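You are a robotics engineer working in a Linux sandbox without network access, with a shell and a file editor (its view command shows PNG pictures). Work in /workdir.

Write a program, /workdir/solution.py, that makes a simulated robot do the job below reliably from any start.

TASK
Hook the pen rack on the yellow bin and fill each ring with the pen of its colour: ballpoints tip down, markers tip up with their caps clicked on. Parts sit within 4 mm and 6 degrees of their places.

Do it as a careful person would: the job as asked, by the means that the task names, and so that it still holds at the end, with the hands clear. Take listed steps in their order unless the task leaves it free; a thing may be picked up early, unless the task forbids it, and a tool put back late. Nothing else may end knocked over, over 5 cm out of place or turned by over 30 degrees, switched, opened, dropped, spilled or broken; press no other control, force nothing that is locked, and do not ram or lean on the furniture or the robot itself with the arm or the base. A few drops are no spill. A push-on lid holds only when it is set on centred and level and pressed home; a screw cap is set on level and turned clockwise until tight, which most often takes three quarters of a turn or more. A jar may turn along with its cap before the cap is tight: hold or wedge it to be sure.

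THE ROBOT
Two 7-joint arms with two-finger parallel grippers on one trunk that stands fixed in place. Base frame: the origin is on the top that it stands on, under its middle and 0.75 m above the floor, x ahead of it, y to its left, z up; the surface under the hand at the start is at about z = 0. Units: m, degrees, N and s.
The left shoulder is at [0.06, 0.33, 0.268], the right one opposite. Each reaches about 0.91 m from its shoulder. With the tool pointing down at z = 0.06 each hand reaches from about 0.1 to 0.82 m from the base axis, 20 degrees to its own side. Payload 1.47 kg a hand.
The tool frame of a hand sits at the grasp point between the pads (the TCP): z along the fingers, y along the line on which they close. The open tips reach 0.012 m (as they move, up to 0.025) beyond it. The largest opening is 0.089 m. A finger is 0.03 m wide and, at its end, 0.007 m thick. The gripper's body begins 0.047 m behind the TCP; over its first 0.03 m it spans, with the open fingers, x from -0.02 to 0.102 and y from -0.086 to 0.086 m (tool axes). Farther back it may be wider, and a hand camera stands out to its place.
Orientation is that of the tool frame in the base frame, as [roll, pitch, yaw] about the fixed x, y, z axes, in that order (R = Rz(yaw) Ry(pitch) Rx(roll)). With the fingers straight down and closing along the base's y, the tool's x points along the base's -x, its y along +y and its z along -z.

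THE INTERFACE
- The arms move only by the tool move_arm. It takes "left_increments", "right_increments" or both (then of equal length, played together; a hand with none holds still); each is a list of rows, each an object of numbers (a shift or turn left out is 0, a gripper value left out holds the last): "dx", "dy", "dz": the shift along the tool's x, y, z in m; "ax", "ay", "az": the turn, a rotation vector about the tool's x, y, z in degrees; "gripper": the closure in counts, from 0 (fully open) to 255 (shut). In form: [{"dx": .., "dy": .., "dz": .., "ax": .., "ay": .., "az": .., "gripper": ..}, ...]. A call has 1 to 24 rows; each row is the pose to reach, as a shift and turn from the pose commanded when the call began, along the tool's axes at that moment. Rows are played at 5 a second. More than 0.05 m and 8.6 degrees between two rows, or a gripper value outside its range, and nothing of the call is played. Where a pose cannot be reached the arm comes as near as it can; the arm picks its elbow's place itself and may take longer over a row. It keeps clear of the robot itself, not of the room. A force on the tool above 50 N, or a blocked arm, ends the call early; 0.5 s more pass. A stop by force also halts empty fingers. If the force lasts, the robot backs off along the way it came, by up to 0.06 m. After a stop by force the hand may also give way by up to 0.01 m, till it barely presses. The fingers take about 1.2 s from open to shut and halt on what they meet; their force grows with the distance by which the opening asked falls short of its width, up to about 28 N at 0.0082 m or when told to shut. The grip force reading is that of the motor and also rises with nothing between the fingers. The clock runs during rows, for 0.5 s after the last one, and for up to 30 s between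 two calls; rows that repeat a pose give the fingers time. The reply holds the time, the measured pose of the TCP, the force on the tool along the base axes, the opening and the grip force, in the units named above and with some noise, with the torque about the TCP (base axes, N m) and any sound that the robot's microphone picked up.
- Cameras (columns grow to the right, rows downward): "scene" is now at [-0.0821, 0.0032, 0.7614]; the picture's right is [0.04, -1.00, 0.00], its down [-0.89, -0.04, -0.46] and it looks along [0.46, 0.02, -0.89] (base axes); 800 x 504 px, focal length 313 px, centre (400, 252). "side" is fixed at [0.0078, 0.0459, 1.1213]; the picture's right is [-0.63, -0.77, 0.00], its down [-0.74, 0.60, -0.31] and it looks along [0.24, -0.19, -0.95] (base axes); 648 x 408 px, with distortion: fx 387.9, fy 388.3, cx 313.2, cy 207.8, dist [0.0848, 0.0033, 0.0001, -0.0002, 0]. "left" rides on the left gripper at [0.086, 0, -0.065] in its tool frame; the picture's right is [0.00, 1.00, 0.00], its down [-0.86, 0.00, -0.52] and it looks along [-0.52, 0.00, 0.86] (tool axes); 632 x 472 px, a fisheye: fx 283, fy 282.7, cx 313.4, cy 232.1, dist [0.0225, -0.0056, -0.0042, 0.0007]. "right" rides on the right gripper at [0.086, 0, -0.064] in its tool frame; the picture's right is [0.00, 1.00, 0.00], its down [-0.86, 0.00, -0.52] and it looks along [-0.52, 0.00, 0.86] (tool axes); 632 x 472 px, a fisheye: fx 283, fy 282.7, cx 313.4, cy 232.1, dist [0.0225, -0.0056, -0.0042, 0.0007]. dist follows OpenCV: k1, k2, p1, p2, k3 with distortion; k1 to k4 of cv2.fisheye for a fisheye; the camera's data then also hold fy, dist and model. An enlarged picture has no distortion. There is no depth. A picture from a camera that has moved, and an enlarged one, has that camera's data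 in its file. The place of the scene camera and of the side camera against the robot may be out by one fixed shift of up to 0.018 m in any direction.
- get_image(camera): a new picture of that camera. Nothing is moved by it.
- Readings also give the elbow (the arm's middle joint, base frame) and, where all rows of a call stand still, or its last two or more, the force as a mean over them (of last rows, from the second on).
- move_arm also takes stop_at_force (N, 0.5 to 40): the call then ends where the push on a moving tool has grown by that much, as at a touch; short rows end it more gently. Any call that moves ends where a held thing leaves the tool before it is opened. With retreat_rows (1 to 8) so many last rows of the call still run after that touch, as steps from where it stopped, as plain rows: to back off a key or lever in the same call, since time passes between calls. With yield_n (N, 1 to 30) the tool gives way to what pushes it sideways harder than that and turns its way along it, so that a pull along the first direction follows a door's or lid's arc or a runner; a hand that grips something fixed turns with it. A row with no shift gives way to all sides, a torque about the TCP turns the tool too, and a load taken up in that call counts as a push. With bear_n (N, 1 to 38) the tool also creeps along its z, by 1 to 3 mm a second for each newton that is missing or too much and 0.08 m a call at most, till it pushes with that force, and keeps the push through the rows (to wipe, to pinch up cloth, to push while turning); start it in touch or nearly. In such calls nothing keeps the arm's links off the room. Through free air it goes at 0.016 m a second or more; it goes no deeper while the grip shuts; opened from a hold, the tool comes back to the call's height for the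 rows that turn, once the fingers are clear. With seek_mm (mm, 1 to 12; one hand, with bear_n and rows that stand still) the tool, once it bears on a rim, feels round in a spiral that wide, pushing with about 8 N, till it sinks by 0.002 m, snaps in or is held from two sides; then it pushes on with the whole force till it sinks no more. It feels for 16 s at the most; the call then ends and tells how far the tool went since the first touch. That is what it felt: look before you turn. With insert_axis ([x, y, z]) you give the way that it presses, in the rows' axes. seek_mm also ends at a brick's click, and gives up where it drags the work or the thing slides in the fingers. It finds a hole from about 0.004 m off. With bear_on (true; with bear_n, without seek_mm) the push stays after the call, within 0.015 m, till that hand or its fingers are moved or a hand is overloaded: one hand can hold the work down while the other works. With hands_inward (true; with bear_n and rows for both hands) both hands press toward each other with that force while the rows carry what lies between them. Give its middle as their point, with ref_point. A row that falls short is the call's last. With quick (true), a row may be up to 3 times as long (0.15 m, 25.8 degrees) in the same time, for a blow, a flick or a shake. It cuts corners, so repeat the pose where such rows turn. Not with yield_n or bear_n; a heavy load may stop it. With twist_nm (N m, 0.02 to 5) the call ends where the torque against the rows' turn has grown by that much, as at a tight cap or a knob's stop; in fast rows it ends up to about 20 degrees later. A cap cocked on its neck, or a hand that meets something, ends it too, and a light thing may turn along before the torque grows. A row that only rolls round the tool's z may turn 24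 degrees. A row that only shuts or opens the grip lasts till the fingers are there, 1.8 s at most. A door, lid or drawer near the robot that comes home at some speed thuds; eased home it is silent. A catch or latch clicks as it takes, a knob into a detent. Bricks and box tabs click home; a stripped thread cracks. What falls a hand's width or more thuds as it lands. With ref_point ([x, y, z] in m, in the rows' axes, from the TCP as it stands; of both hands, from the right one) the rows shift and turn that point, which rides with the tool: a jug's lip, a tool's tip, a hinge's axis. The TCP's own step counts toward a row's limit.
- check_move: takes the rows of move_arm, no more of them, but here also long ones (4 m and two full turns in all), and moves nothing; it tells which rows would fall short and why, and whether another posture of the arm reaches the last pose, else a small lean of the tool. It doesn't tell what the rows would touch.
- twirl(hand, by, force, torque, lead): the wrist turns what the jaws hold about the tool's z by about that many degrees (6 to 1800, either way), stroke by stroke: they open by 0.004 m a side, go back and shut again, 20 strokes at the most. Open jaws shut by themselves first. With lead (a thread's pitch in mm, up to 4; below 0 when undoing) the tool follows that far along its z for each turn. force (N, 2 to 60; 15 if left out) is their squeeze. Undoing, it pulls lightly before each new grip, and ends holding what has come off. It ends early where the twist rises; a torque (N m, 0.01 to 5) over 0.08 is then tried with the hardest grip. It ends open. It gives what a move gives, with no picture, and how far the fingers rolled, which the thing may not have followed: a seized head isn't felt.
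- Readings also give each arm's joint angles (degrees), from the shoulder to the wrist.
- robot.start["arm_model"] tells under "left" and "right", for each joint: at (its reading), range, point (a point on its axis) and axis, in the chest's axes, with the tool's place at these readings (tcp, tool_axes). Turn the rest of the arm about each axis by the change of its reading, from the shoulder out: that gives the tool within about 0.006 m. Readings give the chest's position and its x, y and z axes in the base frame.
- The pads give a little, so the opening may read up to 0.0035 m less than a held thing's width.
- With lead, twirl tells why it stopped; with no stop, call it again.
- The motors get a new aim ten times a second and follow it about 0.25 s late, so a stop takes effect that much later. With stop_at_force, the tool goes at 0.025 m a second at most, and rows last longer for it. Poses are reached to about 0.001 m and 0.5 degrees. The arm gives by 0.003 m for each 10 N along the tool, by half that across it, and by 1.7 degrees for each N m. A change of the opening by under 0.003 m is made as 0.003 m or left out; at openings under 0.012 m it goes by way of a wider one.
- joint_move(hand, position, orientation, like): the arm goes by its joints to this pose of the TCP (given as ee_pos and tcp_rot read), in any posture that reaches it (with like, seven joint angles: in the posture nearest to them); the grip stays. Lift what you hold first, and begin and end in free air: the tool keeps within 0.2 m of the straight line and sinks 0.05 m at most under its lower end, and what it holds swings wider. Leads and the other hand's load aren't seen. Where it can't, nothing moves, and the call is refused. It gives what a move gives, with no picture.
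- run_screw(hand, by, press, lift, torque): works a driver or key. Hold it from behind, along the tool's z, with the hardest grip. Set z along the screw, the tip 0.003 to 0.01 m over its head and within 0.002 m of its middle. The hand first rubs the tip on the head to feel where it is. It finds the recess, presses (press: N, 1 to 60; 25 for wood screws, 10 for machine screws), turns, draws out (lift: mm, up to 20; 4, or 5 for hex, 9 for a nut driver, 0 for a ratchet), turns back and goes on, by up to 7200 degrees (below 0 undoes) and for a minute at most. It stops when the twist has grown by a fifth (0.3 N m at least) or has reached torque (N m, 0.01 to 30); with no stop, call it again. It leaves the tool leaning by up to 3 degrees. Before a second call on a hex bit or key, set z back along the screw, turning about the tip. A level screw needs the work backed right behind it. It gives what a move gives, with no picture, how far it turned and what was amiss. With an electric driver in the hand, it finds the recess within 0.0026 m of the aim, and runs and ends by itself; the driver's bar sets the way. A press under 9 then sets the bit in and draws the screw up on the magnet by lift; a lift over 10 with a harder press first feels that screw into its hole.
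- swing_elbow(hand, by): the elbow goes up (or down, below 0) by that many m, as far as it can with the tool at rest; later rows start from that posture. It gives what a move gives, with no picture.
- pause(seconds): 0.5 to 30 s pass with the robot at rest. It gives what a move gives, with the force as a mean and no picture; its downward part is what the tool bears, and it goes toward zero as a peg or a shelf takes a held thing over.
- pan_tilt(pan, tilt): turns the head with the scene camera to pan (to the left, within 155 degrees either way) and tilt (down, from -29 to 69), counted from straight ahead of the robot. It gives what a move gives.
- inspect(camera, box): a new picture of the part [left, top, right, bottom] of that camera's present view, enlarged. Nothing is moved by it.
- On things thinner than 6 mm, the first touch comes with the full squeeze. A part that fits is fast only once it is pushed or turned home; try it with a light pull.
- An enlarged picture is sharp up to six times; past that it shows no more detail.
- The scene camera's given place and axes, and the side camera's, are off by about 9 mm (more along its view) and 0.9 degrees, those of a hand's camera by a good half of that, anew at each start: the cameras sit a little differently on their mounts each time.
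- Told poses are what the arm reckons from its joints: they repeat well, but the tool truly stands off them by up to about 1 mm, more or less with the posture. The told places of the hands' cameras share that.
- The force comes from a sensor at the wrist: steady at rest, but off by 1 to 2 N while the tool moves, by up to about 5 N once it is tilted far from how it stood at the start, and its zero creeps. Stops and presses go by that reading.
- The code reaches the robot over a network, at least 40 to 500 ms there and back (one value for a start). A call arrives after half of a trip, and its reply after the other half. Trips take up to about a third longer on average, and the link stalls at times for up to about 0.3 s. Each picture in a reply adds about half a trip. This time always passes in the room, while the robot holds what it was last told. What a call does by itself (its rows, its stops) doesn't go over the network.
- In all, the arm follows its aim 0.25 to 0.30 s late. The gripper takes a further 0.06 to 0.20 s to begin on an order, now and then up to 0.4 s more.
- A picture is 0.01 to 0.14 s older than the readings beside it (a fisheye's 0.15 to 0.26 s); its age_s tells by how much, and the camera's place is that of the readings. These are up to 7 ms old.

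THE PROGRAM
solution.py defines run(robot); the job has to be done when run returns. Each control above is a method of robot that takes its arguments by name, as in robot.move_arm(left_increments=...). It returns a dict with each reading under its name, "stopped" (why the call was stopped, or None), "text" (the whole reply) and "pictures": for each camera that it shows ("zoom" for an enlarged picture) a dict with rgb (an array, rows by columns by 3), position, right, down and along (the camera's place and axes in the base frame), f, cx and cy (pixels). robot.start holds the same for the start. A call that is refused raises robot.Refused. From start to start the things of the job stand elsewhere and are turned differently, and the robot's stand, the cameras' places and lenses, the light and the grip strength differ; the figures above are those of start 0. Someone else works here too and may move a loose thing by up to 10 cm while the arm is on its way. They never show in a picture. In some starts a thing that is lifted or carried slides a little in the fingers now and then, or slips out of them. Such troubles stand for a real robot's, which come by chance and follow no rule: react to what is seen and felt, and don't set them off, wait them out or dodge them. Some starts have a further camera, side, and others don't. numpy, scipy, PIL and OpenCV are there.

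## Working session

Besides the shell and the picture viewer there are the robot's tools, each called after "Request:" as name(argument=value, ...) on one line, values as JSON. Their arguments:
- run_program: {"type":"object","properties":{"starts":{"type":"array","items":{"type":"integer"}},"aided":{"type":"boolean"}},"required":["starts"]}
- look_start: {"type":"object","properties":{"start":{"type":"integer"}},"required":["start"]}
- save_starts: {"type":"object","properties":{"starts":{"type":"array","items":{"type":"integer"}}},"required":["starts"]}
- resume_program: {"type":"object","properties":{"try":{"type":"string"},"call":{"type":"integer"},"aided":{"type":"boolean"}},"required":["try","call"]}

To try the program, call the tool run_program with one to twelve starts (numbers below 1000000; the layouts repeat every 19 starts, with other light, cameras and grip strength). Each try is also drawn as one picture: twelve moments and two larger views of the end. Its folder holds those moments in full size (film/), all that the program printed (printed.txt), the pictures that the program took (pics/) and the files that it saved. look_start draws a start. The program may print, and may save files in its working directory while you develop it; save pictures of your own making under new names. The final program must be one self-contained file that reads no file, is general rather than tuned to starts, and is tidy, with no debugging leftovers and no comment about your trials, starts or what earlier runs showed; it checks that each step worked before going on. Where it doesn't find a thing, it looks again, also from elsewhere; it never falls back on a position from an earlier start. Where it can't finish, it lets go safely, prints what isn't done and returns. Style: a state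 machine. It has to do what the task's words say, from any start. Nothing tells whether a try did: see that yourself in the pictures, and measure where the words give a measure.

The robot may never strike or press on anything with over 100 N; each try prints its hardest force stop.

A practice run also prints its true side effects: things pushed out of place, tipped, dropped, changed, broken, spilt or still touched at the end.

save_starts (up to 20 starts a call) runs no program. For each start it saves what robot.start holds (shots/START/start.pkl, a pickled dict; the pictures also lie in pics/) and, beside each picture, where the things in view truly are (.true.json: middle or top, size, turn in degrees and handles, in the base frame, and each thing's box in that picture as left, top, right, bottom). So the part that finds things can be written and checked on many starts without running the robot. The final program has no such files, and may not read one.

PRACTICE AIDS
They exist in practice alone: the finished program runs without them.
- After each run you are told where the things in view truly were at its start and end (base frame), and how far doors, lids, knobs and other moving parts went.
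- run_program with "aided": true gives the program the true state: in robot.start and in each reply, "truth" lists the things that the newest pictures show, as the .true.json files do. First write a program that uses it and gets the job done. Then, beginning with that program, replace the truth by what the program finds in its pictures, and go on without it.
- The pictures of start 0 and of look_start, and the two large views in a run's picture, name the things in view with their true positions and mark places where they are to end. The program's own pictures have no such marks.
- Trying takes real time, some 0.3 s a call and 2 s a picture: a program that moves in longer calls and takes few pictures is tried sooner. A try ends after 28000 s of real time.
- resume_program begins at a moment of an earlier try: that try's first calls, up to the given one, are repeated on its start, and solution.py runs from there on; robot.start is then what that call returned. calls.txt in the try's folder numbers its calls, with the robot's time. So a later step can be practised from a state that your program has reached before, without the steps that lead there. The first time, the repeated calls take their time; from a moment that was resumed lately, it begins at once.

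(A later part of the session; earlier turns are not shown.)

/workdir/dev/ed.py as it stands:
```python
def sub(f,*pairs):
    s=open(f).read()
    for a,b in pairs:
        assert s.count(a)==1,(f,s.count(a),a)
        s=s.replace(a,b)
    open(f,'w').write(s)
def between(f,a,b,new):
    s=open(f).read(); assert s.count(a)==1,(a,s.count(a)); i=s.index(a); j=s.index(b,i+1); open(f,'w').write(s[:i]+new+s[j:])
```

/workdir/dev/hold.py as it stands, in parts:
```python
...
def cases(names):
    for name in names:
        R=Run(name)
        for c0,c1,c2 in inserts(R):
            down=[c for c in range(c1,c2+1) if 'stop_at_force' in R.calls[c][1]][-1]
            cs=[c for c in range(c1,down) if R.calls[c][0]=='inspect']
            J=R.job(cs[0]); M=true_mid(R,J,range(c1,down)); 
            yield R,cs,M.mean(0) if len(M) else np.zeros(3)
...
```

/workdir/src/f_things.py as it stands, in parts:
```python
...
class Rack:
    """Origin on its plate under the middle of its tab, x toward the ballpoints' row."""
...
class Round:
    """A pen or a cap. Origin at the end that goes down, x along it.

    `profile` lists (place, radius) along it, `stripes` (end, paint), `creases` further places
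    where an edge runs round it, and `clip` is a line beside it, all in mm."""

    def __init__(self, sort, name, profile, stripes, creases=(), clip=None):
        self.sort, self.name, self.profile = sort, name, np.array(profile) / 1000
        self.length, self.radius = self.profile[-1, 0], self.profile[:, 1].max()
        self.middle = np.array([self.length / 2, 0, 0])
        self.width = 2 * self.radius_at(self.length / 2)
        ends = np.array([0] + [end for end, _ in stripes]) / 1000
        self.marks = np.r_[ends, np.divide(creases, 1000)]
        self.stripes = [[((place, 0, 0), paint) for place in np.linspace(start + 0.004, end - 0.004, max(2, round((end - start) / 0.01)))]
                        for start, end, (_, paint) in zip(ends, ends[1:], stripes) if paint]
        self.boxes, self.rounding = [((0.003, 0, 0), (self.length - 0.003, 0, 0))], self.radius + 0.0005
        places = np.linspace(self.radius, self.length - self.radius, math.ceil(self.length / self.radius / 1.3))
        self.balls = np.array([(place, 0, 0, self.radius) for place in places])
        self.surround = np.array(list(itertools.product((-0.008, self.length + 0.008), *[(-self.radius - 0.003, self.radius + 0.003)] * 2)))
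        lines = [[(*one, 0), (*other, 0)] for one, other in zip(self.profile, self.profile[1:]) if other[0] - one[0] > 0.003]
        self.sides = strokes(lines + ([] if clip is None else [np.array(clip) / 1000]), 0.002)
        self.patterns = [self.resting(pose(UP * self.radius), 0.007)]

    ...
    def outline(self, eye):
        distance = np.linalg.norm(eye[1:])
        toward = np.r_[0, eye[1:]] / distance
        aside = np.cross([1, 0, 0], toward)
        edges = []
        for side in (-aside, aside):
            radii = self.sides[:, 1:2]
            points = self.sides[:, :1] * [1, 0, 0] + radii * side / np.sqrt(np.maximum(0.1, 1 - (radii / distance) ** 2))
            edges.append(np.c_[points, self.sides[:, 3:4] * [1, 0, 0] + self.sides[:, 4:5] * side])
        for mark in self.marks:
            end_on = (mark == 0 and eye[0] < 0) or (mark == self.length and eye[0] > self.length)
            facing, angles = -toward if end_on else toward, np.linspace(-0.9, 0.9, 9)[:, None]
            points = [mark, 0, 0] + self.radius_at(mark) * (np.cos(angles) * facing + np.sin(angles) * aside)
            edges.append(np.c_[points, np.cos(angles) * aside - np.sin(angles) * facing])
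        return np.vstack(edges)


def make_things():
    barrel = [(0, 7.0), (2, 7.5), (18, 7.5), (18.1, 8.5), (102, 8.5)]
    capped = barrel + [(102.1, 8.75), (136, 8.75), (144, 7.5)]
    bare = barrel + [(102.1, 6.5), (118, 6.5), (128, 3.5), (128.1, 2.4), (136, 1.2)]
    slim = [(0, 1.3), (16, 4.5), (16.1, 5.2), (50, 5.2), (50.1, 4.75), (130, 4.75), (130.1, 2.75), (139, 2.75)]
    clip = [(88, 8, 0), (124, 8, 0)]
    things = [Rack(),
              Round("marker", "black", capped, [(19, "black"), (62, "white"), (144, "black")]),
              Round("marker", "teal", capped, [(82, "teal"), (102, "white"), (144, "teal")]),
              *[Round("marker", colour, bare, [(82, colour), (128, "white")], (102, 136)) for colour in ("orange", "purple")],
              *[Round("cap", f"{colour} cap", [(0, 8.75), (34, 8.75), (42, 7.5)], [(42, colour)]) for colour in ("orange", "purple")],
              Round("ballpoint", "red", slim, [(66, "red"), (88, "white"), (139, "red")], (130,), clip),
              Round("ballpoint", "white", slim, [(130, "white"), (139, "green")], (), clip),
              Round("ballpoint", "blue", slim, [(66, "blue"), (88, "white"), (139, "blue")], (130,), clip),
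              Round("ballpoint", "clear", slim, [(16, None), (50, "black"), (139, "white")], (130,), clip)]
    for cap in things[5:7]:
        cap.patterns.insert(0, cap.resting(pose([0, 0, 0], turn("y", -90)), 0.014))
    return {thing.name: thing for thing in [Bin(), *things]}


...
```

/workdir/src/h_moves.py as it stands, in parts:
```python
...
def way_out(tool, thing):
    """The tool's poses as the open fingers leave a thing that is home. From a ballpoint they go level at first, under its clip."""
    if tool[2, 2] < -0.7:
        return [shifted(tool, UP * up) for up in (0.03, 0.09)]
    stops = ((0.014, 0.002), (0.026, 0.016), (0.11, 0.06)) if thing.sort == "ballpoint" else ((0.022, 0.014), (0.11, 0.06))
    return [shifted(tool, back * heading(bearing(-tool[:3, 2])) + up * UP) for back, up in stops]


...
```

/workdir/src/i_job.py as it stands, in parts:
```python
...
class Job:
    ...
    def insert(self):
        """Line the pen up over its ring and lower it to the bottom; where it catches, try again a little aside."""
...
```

```bash
cd /workdir; cat > /tmp/e6.py <<'EOF'
import sys; sys.path.insert(0,'dev')
from ed import *
sub('src/f_things.py',
('''`creases` further places
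    where an edge runs round it,''','''`marks` the places
    where an edge runs round it,'''),
("profile, stripes, creases=(), clip=None):","profile, stripes, marks, clip=None):"),
("self.marks = np.r_[ends, np.divide(creases, 1000)]","self.marks = np.array(marks) / 1000"),
("(mark == 0 and eye[0] < 0) or (mark == self.length and eye[0] > self.length)","(mark == self.marks[0] and eye[0] < 0) or (mark == self.marks[-1] and eye[0] > self.length)"))
between('src/f_things.py','    barrel = [','    for cap in things','''    barrel = [(0, 7.0), (2, 7.5), (18, 7.5), (18.1, 8.5), (102, 8.5)]
    capped = barrel + [(102.1, 8.75), (136, 8.75), (143.5, 7.5)]
    bare = barrel + [(102.1, 6.5), (118, 6.5), (128, 3.5), (128.1, 2.4), (136, 1.2)]
    slim = [(0, 1.3), (16, 4.5), (16.1, 5.2), (50, 5.2), (50.1, 4.75), (130, 4.75), (130.1, 2.75), (139, 2.75)]
    clip = [(88, 8, 0), (124, 8, 0)]
    things = [Rack(),
              Round("marker", "black", capped, [(19, "black"), (62, "white"), (143, "black")], (0, 19.5, 61.5, 143)),
              Round("marker", "teal", capped, [(82, "teal"), (102, "white"), (143, "teal")], (2, 82.5, 101.7, 143.3)),
              *[Round("marker", colour, bare, [(82, colour), (128, "white")], (2, 82.5, 101.7, 128.3, 136)) for colour in ("orange", "purple")],
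              *[Round("cap", f"{colour} cap", [(0, 8.75), (34, 8.75), (42, 7.5)], [(42, colour)], (0, 42)) for colour in ("orange", "purple")],
              Round("ballpoint", "red", slim, [(66, "red"), (88, "white"), (139, "red")], (0, 66, 88, 129.5, 139), clip),
              Round("ballpoint", "white", slim, [(130, "white"), (139, "green")], (0, 130, 139), clip),
              Round("ballpoint", "blue", slim, [(66, "blue"), (88, "white"), (139, "blue")], (0, 67.5, 86, 129.5, 139), clip),
              Round("ballpoint", "clear", slim, [(16, None), (50, "black"), (139, "white")], (0, 16, 50.3, 129.7, 138.7), clip)]
''')
sub('src/h_moves.py',("((0.014, 0.002), (0.026, 0.016), (0.11, 0.06))","((0.014, -0.0015), (0.026, 0.014), (0.11, 0.06))"),
("From a ballpoint they go level at first, under its clip.","From a ballpoint they dip at first, under its clip."))
EOF
python3 /tmp/e6.py; sed -i "s/if 'stop_at_force' in R.calls\[c\]\[1\]\]\[-1\]/if 'stop_at_force' in R.calls[c][1]][0]/; s/for doubts,reach in (((0.001,0.0005,0.001,0.4,1,0.4),0.003),.*/for doubts,reach in (((0.001,0.0005,0.001,0.4,1.2,0.4),0.003),):/" dev/hold.py;  OMP_NUM_THREADS=1 timeout 500 python3 -W ignore dev/hold.py 027_start7 030_start4 032_start8 032_start9 | sort -k3,3 -s
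```

```text
277 75 black true[-4.4 0.2 0. ] | mid[-0.5 -0.1 -0.6] tip[ 0. -0.5] 0.84
304 57 black true[-4.4 -0. -0.4] | mid[-0.9 0.1 -1.3] tip[ 0.2 -0.9] 0.85
328 225 black true[-4.6 -0.1 -1.1] | mid[-0.8 0. -1.3] tip[ 0. -1.4] 0.82
329 71 black true[-3.5 -0.2 -0.3] | mid[-1. 0. -1.6] tip[ 0.3 -1. ] 0.76
277 318 blue true[-5.3 -1.4 -0.4] | mid[ 0.4 0.1 -0.1] tip[-0. 0.1] 0.71
304 425 blue true[-6.5 -1.5 0. ] | mid[-0. -0. 0.9] tip[-0. 0.8] 0.76
328 365 blue true[-6.4 -1.1 -0.1] | mid[-0.4 0.1 0.2] tip[ 0.3 -0.3] 0.74
329 406 blue true[-4.3 -1.5 -0.6] | mid[ 0.5 0.1 -1.3] tip[-0.1 0.2] 0.65
304 456 clear true[-5.4 -1.6 -0.1] | mid[ 0.7 -0.2 0.2] tip[-0.2 0.3] 0.75
328 488 clear true[-6.6 -0.6 -1.2] | mid[ 0.3 -0.3 -0.1] tip[-0.7 -0.3] 0.68
329 568 clear true[-5.1 -1.4 -0.7] | mid[ 0.5 -0. -0. ] tip[-0.3 0.3] 0.75
277 143 orange true[-1.3 0.1 -0.5] | mid[-1.2 -0.2 -0.4] tip[-0.2 -0.6] 0.88
304 133 orange true[1. 0.2 1. ] | mid[ 0.9 -0.1 0.4] tip[-0.5 0.7] 0.73
328 117 orange true[-1. -0.2 -1. ] | mid[-1.2 -0.1 -0.9] tip[-0.1 -1.4] 0.75
329 168 orange true[ 0.1 -0. -0.4] | mid[-0.2 -0.2 -0.8] tip[-0.4 -0.6] 0.87
277 173 purple true[-1.1 0. -0.5] | mid[-1.2 -0.2 -0.7] tip[-0.2 -1.1] 0.82
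304 226 purple true[-1. -0.4 -0.1] | mid[-1.3 -0.1 -0.5] tip[-0.2 -1. ] 0.81
328 150 purple true[-2.3 0. -0.9] | mid[-2.4 -0. -0.8] tip[-0.1 -1.5] 0.76
329 205 purple true[ 0.2 0.1 -0.7] | mid[ 0.1 -0.2 -0.9] tip[-0.6 -0.8] 0.81
277 257 red true[-6.6 -1.5 -0.2] | mid[-0.7 0.1 0.1] tip[0. 0.1] 0.67
304 363 red true[-5.5 -1.5 0.1] | mid[ 0.2 -0.1 0. ] tip[-0. 0.3] 0.73
328 325 red true[-8.1 -1.2 -1.3] | mid[-0.9 0. 0.3] tip[ 0.2 -0.4] 0.69
329 303 red true[-5.3 -1.6 -0.1] | mid[ 0.3 -0.1 0. ] tip[0.1 0.3] 0.71
277 111 teal true[-3. -0.2 0.1] | mid[ 0.7 -0.2 -0.4] tip[-0.6 -0.7] 0.89
304 103 teal true[-3.6 -0. 0.1] | mid[ 0.6 -0.2 -0. ] tip[-0.3 -0.8] 0.81
328 85 teal true[-3.3 -0.7 -0.8] | mid[ 0.1 0.1 -0.2] tip[ 0. -1.1] 0.76
329 134 teal true[-3.6 -0.1 -0.6] | mid[ 0.6 -0.2 -0.5] tip[-0.5 -0.9] 0.82
277 288 white true[-4.6 -1.5 -0.2] | mid[ 1.2 0. -0. ] tip[0.1 0.1] 0.84
304 394 white true[-4.3 -1.4 -0. ] | mid[ 1.8 -0.1 0.4] tip[-0.1 0.3] 0.82
328 426 white true[-7.9 -0.9 -0. ] | mid[ 1. -0.1 0.8] tip[-0.5 -0.3] 0.83
329 339 white true[-4.3 -1.6 -0.1] | mid[ 1.4 -0.1 0.1] tip[-0.1 0.1] 0.82
```

```bash
cd /workdir; ls; wc -l src/*.py exp/harness.py; cat src/a_head.py src/b_arm.py
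```

```text
dev
exp
pics
runs
shots
solution.py
src
start0
    99 src/a_head.py
   117 src/b_arm.py
   292 src/c_body.py
   130 src/d_fit.py
    48 src/e_eyes.py
   242 src/f_things.py
   104 src/g_table.py
   124 src/h_moves.py
   683 src/i_job.py
   140 exp/harness.py
  1979 total
"""Hook the pen rack on the yellow bin, stand each pen in the ring of its colour and cap the open markers."""
import copy
import itertools
import math
import time
from collections import Counter, namedtuple

import cv2
import numpy as np
from scipy.ndimage import gaussian_filter, gaussian_filter1d
from scipy.sparse.csgraph import dijkstra
from scipy.spatial import cKDTree
from scipy.spatial.transform import Rotation

HANDS = ("left", "right")
UP = np.array([0.0, 0.0, 1.0])


class Trouble(Exception):
    """A step did not work; the state machine decides how to go on."""


class Refusal(Trouble):
    """The robot refused a call, and nothing moved."""


class NoWay(Trouble):
    """An arm could not get to where it was wanted; it rests in free air."""


# ---------------------------------------------------------------- geometry

def unit(vector):
    return np.asarray(vector, float) / np.linalg.norm(vector)


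def heading(degrees):
    return np.array([math.cos(math.radians(degrees)), math.sin(math.radians(degrees)), 0.0])


def bearing(vector):
    return math.degrees(math.atan2(vector[1], vector[0]))


def wrap(degrees):
    return (degrees + 180) % 360 - 180


def turn(axis, degrees):
    return Rotation.from_euler(axis, degrees, degrees=True).as_matrix()


def roll_pitch_yaw(matrix):
    yaw = bearing(matrix[:3, 0])
    rest = turn("z", -yaw) @ matrix[:3, :3]
    return [math.degrees(math.atan2(-rest[1, 2], rest[1, 1])), math.degrees(math.atan2(-rest[2, 0], rest[0, 0])), yaw]


def pose(position, rotation=np.eye(3)):
    matrix = np.eye(4)
    matrix[:3, :3], matrix[:3, 3] = rotation, position
    return matrix


def level_pose(x, y, z, yaw):
    return pose([x, y, z], turn("z", yaw))


def shifted(matrix, shift):
    return pose(matrix[:3, 3] + shift, matrix[:3, :3])


def carry(matrix, points):
    """Points given in the frame `matrix`, in the frame around it."""
    return np.asarray(points) @ matrix[:3, :3].T + matrix[:3, 3]


def carry_balls(matrix, balls):
    return np.c_[carry(matrix, balls[:, :3]), balls[:, 3]]


def inverse(matrix):
    return pose(-matrix[:3, :3].T @ matrix[:3, 3], matrix[:3, :3].T)


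def gap(one, other):
    """Distance and angle between two poses."""
    angle = Rotation.from_matrix(one[:3, :3].T @ other[:3, :3]).magnitude()
    return np.linalg.norm(one[:3, 3] - other[:3, 3]), math.degrees(angle)


def fingers_down(yaw, lean=0.0):
    """Tool axes with the camera side toward `yaw` and the wrist leant that way by `lean`."""
    return turn("z", yaw) @ turn("y", lean) @ np.diag([1.0, -1.0, -1.0])


def standing(point, azimuth):
    """A frame on the point with its x axis up and its z axis toward the azimuth."""
    return pose(point, turn("z", azimuth + 180) @ turn("y", -90))


# ---------------------------------------------------------------- the arms' shape and kinematics

def row_of_balls(start, end, radius, count):
    return [(*point, radius) for point in np.linspace(start, end, count)]


# Balls (x, y, z, radius) that fill each link of the right arm, from its shoulder, with all joints at zero.
# The left arm is its mirror image.
LINK_BALLS = {
    0: row_of_balls((0, 0, -0.25), (0, 0, -0.1), 0.068, 5),
    1: [(0, 0, -0.05, 0.052), (0, 0, 0, 0.052), (0, 0.04, 0, 0.052)],
    2: [(0, 0.092, 0, 0.054), (0, 0.1, 0.06, 0.048), (0, 0.07, 0.12, 0.05), (0, 0, 0.14, 0.052), (0, 0, 0.19, 0.048)],
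    3: [(0.01, 0, 0.24, 0.048), (0.0525, 0, 0.293, 0.05), (0.0525, -0.04, 0.293, 0.048)],
    4: [(0.0525, -0.08, 0.293, 0.048), (0.015, -0.085, 0.335, 0.042), (-0.02, -0.05, 0.38, 0.044), (-0.025, 0, 0.42, 0.046)],
    5: [(-0.025, 0, 0.47, 0.044), (-0.025, 0.015, 0.52, 0.044), (-0.025, 0.045, 0.575, 0.04), (-0.025, 0.05, 0.6355, 0.046)],
    6: [(-0.025, -0.01, 0.6355, 0.046), (-0.065, -0.005, 0.6355, 0.044), (-0.101, 0, 0.635, 0.046), (-0.101, 0, 0.69, 0.046)],
}
# The gripper's body, its camera and its plug, in tool axes.
PALM_BALLS = ([(0, 0, -0.16, 0.046), (0.093, 0, -0.082, 0.021), (0.07, 0, -0.101, 0.011), (0.05, 0, -0.114, 0.011), (0.003, 0, -0.068, 0.024)]
              + [(x, side * y, z, radius) for side in (-1, 1) for x, y, z, radius in
                 ((0.003, 0.028, -0.068, 0.024), (-0.008, 0.039, -0.058, 0.012), (0.014, 0.039, -0.058, 0.012), (0, 0.02, -0.095, 0.031),
                  (0, 0.011, -0.125, 0.037), (-0.043, 0.008, -0.095, 0.016), (-0.043, 0.008, -0.11, 0.016))])
# The mast that carries the head, in the base frame.
MAST_BALLS = np.array(row_of_balls((0, 0, 0.04), (-0.125, 0, 0.7), 0.025, 17) + row_of_balls((-0.07, 0, 0.08), (0.06, 0, 0.08), 0.028, 4)
                      + [(0, 0, 0.02, 0.045), (-0.1, 0, 0.77, 0.07)])
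FULL_OPENING = 0.0888
CAMERA_MOUNT = pose([0.0864, 0.0, -0.0645], turn("y", -31.12) @ turn("z", 90))


def fingertip_reach(opening):
    """How far the tips stand beyond the TCP: the fingers swing on links."""
    return math.sqrt(0.055 ** 2 - (opening / 2 - 0.009) ** 2) - 0.030


def gripper_balls(opening):
    tip, half = fingertip_reach(opening), opening / 2
    balls = list(PALM_BALLS)
    for side in (-1, 1):
        balls += [(x, side * (half + 0.0035), tip - 0.004, 0.004) for x in (-0.011, 0, 0.011)]
        balls += [(x, side * (half + 0.007), tip - back, 0.008) for x in (-0.008, 0.008) for back in (0.017, 0.033)]
        balls += [(0, side * (half + 0.014), tip - 0.05, 0.014), (0, side * (half + 0.037), tip - 0.067, 0.013)]
    return np.array(balls)


class Chain:
    """One arm's kinematics, for many postures (rows of seven radians) at once."""

    def __init__(self, model, chest):
        self.axes = np.array([unit(axis) for axis in model["axis"]])
        self.points = np.array(model["point"]) + chest
        self.known_at = np.radians(model["at"])
        self.low, self.high = (np.radians(model["range"]) + np.radians([6, -6])).T
        self.tool_then = pose(np.array(model["tcp"]) + chest, Rotation.from_matrix(np.array(model["tool_axes"]).T).as_matrix())
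        self.shoulder = self.points[1]
        self.skew = np.array([np.cross(np.eye(3), axis) for axis in self.axes])
        upright = self.links(np.zeros((1, 7)))[0]
        self.ball_link = np.array([link for link, balls in LINK_BALLS.items() for _ in balls])
        balls = np.array([ball for balls in LINK_BALLS.values() for ball in balls]) * [1, np.sign(self.axes[0, 2]), 1, 1]
        self.ball_radii = balls[:, 3]
        self.ball_points = np.array([carry(inverse(upright[link]), self.shoulder + ball[:3]) for link, ball in zip(self.ball_link, balls)])

    def links(self, postures):
        """How each link has moved since the model's posture: an array of postures x 8 x 4 x 4."""
        angles = (postures - self.known_at)[:, :, None, None]
        spins = np.eye(3) + np.sin(angles) * self.skew + (1 - np.cos(angles)) * (self.skew @ self.skew)
        moves = np.tile(np.eye(4), (len(postures), 8, 1, 1))
        moves[:, 1:, :3, :3] = spins
        moves[:, 1:, :3, 3] = self.points - np.einsum("njab,jb->nja", spins, self.points)
        for link in range(2, 8):
            moves[:, link] = moves[:, link - 1] @ moves[:, link]
        return moves

    def tool(self, postures):
        return self.links(postures)[:, 7] @ self.tool_then

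    def balls(self, postures, tool_balls):
        """Middles (postures x balls x 3) and radii of the arm's balls, followed by those that ride on the tool."""
        moves = self.links(postures)
        own, tools = moves[:, self.ball_link], moves[:, 7] @ self.tool_then
        arm = np.einsum("nsab,sb->nsa", own[:, :, :3, :3], self.ball_points) + own[:, :, :3, 3]
        hand = np.einsum("nab,sb->nsa", tools[:, :3, :3], tool_balls[:, :3]) + tools[:, None, :3, 3]
        return np.concatenate([arm, hand], axis=1), np.r_[self.ball_radii, tool_balls[:, 3]]

    def slopes(self, moves):
        """The tool's shift and (scaled) turn for each joint's turn: postures x 7 x 6."""
        axes = np.einsum("njab,jb->nja", moves[:, :7, :3, :3], self.axes)
        points = np.einsum("njab,jb->nja", moves[:, :7, :3, :3], self.points) + moves[:, :7, :3, 3]
        tcp = (moves[:, 7] @ self.tool_then)[:, None, :3, 3]
        return np.concatenate([np.cross(axes, tcp - points), 0.25 * axes], axis=2)

    def awkwardness(self, postures):
        """Zero for an easy posture; grows toward a joint's limit or a singular posture."""
        to_limit = np.minimum(postures - self.low, self.high - postures)
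        weakest = np.linalg.svd(self.slopes(self.links(postures)), compute_uv=False)[:, -1]
        return (np.maximum(0, 1 - to_limit / 0.35) ** 2).sum(axis=1) + 3 * np.maximum(0, 1 - weakest / 0.07) ** 2

    def solve(self, targets, seeds, rounds=40):
        """Postures near the seeds that put the tool at the targets, and which of them do."""
        postures = np.clip(seeds, self.low, self.high)
        targets = np.broadcast_to(targets, (len(postures), 4, 4))
        solved = np.zeros(len(postures), bool)
        for _ in range(rounds):
            open_rows = np.flatnonzero(~solved)
            if not len(open_rows):
                break
            moves = self.links(postures[open_rows])
            tools, wanted = moves[:, 7] @ self.tool_then, targets[open_rows]
            twist = Rotation.from_matrix(wanted[:, :3, :3] @ tools[:, :3, :3].transpose(0, 2, 1)).as_rotvec()
            miss = np.c_[wanted[:, :3, 3] - tools[:, :3, 3], 0.25 * twist]
            solved[open_rows] = np.linalg.norm(miss, axis=1) < 5e-4
            slopes = self.slopes(moves)
            step = (slopes @ np.linalg.solve(slopes.transpose(0, 2, 1) @ slopes + 4e-4 * np.eye(6), miss[:, :, None]))[:, :, 0]
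            step /= np.maximum(1, np.abs(step).max(axis=1, keepdims=True) / 0.5)
            postures[open_rows] = np.clip(postures[open_rows] + step, self.low, self.high)
        return postures, solved
```

```bash
cd /workdir; cat src/d_fit.py src/e_eyes.py
```

```text
# ---------------------------------------------------------------- pictures, and fitting outlines to them

GAMMA = 2.1


class Picture:
    """A picture with its camera's pose (axes right, down, along) and the balls and boxes that may hide things in it."""

    def __init__(self, data, frame=None, blinds=NO_BALLS):
        self.data = data
        axes = Rotation.from_matrix(np.column_stack([data["right"], data["down"], data["along"]])).as_matrix()
        self.frame = pose(data["position"], axes) if frame is None else frame
        self.eye = self.frame[:3, 3]
        self.blinds = blinds[np.linalg.norm(blinds[:, :3] - self.eye, axis=1) > blinds[:, 3] + 0.02]
        self.screens = []
        self.light = cv2.GaussianBlur((data["rgb"].astype(np.float32) / 255) ** GAMMA, (0, 0), 0.6)
        self.size = np.array(self.light.shape[1::-1])
        self.focal, self.centre = np.array([data["f"], data.get("fy", data["f"])]), np.array([data["cx"], data["cy"]])
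        if data.get("model") == "fisheye":
            self.angles = np.linspace(0, 1.08, 600)
            self.radii = self.angles * np.polyval([*data["dist"][::-1], 1], self.angles ** 2)
        else:
            self.angles = np.linspace(0, 1.2, 1200)
            self.radii = np.tan(self.angles)

    def behind(self, balls=NO_BALLS, boxes=()):
        """The same picture, knowing that these hide things too."""
        picture = copy.copy(self)
        picture.blinds, picture.screens = np.vstack([self.blinds, balls]), [*self.screens, *boxes]
        return picture

    def project(self, points):
        local = (points - self.eye) @ self.frame[:3, :3]
        off_axis = np.hypot(local[..., 0], local[..., 1]) + 1e-9
        radii = np.interp(np.arctan2(off_axis, local[..., 2]), self.angles, self.radii, right=9.0)
        return self.centre + self.focal * local[..., :2] * (radii / off_axis)[..., None]

    def rays(self, pixels):
        flat = (pixels - self.centre) / self.focal
        radii = np.linalg.norm(flat, axis=-1, keepdims=True) + 1e-9
        angles = np.interp(radii, self.radii, self.angles)
        return np.concatenate([flat / radii * np.sin(angles), np.cos(angles)], axis=-1) @ self.frame[:3, :3].T

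    def frames(self, points):
        pixels = self.project(points)
        return ((pixels > 2) & (pixels < self.size - 3)).all(axis=-1)

    def shows(self, points):
        distances = np.linalg.norm(points - self.eye, axis=-1, keepdims=True)
        toward = self.blinds[:, :3] - self.eye
        along = (points - self.eye) @ toward.T / distances
        hidden = (along > 0) & (along < distances) & ((toward ** 2).sum(axis=1) - along ** 2 < self.blinds[:, 3] ** 2)
        shown = self.frames(points) & ~hidden.any(axis=-1)
        for box in self.screens:
            start, ways = carry(inverse(box.frame), self.eye), (points - self.eye) @ box.frame[:3, :3] + 1e-12
            enters, leaves = np.sort([(side * box.half - start) / ways for side in (-1, 1)], axis=0)
            shown &= enters.max(axis=-1) > np.minimum(leaves.min(axis=-1), 1)
        return shown

    def sample(self, points):
        """Colours, in proportion to the light, at a two-dimensional array of points."""
        return cv2.remap(self.light, self.project(points).astype(np.float32), None, cv2.INTER_LINEAR, borderMode=cv2.BORDER_REPLICATE)

    def log_colours(self, points):
        return np.log(255 * self.sample(points) ** (1 / GAMMA) + 15)


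def units(vectors):
    return vectors / (np.linalg.norm(vectors, axis=-1, keepdims=True) + 1e-12)


def strokes(segments, spacing):
    """Points along straight segments, each followed by the segment's direction."""
    rows = []
    for start, end in np.asarray(segments, float):
        count = max(2, round(np.linalg.norm(end - start) / spacing))
        rows += [np.r_[start + (end - start) * (step + 0.5) / count, unit(end - start)] for step in range(count)]
    return np.array(rows)


def best_step(strength, slopes, middle, spread, random):
    """The step that puts most outline points on strong edges, by a narrowing random search."""
    mean, rows = np.zeros(len(spread)), np.arange(len(strength))
    for _ in range(12):
        steps = random.multivariate_normal(mean, spread, 500)
        columns = np.clip(np.rint(steps @ slopes.T).astype(int) + strength.shape[1] // 2, 0, strength.shape[1] - 1)
        scores = strength[rows, columns].mean(axis=1) - 0.002 * ((steps + middle) ** 2).sum(axis=1)
        elite = steps[np.argsort(-scores)[:40]]
        mean, spread = elite.mean(axis=0), 0.75 * np.atleast_2d(np.cov(elite.T)) + 0.25 * spread
    return mean


def fit(pictures, outline, frame, doubts, reach, pivot=np.eye(4), sharpness=0.0003):
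    """Move `frame` so that the thing's outline lies on the pictures' edges, looking `reach` far for them.

    `outline(eye)` gives points and their directions along the edges, in the thing's frame. `doubts` tells how far off
    the three shifts and three turns (degrees) of its `pivot` may be. Gives the pose and the share of the outline found."""
    scale = np.r_[doubts[:3], np.radians(doubts[3:])]
    free, random = np.flatnonzero(scale), np.random.default_rng(0)
    moved, found = np.zeros(len(free)), 0.0
    for blur in np.geomspace(max(reach / 8, sharpness), sharpness, 5):
        strength, slopes = [], []
        for picture in pictures:
            eye = carry(inverse(frame), picture.eye)
            points, along = np.hsplit(outline(eye), 2)
            seen = picture.shows(carry(frame, points))
            points, across = points[seen], units(np.cross(along, points - eye))[seen]
            if len(points):
                pitch = np.maximum(blur, 0.8 * np.linalg.norm(points - eye, axis=1, keepdims=True) / picture.focal[0]) / 5
                colours = picture.sample(carry(frame, points[:, None] + np.arange(-60, 61)[:, None] * (pitch * across)[:, None]))
                colours /= colours[:, 40:81].mean(axis=1, keepdims=True) + 0.01
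                change = np.linalg.norm(gaussian_filter1d(colours, 3, axis=1, order=1), axis=2) * 7.5
                strength.append(gaussian_filter1d(change / (change + 0.6), 3, axis=1))
                points, across = carry(inverse(pivot), points), across @ pivot[:3, :3]
                slopes.append((np.c_[across, np.cross(points, across)] * scale)[:, free] / pitch)
        if sum(map(len, strength)) < 12:
            return frame, 0.0
        strength, slopes = np.vstack(strength), np.vstack(slopes)
        strength -= np.median(strength, axis=1, keepdims=True)
        spread = np.linalg.inv(np.eye(len(free)) + slopes.T @ slopes / len(slopes) / 25 ** 2)
        step = best_step(strength, slopes, moved, spread, random)
        moved += step
        change = np.zeros(6)
        change[free] = step * scale[free]
        frame = frame @ pivot @ pose(change[:3], Rotation.from_rotvec(change[3:]).as_matrix()) @ inverse(pivot)
        columns = np.clip(np.rint(slopes @ step).astype(int) + 60, 0, 120)
        found = np.mean(strength[np.arange(len(columns)), columns] > 0.1)
    return frame, found


# ---------------------------------------------------------------- the cameras

# Outline of an open finger as its hand's camera sees it, in tool axes (mm).
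FINGER_EDGES = np.array([[(15.8, 46.9, 10.8), (15.9, 50.4, 10.8)], [(16.1, 51.5, 9.0), (16.3, 51.3, -3.0)],
                         [(8.3, 58.3, -13.3), (8.3, 58.3, -24.3)], [(10.0, 44.4, 11.6), (-10.0, 44.4, 11.6)],
                         [(-14.5, 44.4, 8.0), (-14.5, 44.4, -20.0)], [(13.5, 60.6, -35.7), (9.6, 64.2, -35.1)]]) / 1000
PALM = Box(pose([0.004, 0, -0.07]), np.array([0.0237, 0.043, 0.023]), 0)


class Eyes:
    """Takes pictures, and knows where the hands' cameras really sit."""

    def __init__(self, body):
        self.body = body
        self.mounts = {hand: CAMERA_MOUNT for hand in HANDS}

    def calibrate(self, hand, data):
        """Find the camera's place on the hand from where it sees the open fingers."""
        fingers = strokes(np.vstack([FINGER_EDGES, FINGER_EDGES * [1, -1, 1]]), 0.001)
        tool, found = fit([Picture(data, CAMERA_MOUNT)], lambda eye: fingers, np.eye(4), (0.004, 0.004, 0.007, 0.35, 0.35, 0.35), 0.015)
        if found > 0.75:
            self.mounts[hand] = inverse(tool) @ CAMERA_MOUNT
        return found > 0.75

    def picture(self, data, frame):
        """A picture that knows which parts of it the robot hides."""
        balls = [MAST_BALLS]
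        for hand, chain in self.body.chains.items():
            middles, radii = chain.balls(self.body.posture(hand)[None], np.zeros((0, 4)))
            balls += [np.c_[middles[0], radii], carry_balls(self.body.pose(hand), gripper_balls(self.body.opening(hand)))]
        palms = [Box(self.body.pose(hand) @ PALM.frame, PALM.half, 0) for hand in HANDS]
        return Picture(data, frame, np.vstack(balls)).behind(boxes=palms)

    def look(self, camera, around=None):
        """A new picture; with `around`, enlarged to the part that shows these points."""
        frame = None
        if camera in HANDS:
            self.body.act("pause", seconds=0.5)
            frame = self.body.pose(camera) @ self.mounts[camera]
        if around is None:
            return self.picture(self.body.act("get_image", camera=camera)["pictures"][camera], frame)
        whole = Picture(self.body.views[camera], frame)
        pixels = whole.project(around)
        low = np.clip(pixels.min(axis=0) - 12, 0, whole.size - 60)
        high = np.clip(pixels.max(axis=0) + 12, low + 60, whole.size)
        return self.picture(self.body.act("inspect", camera=camera, box=[int(edge) for edge in (*low, *high)])["pictures"]["zoom"], frame)
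```

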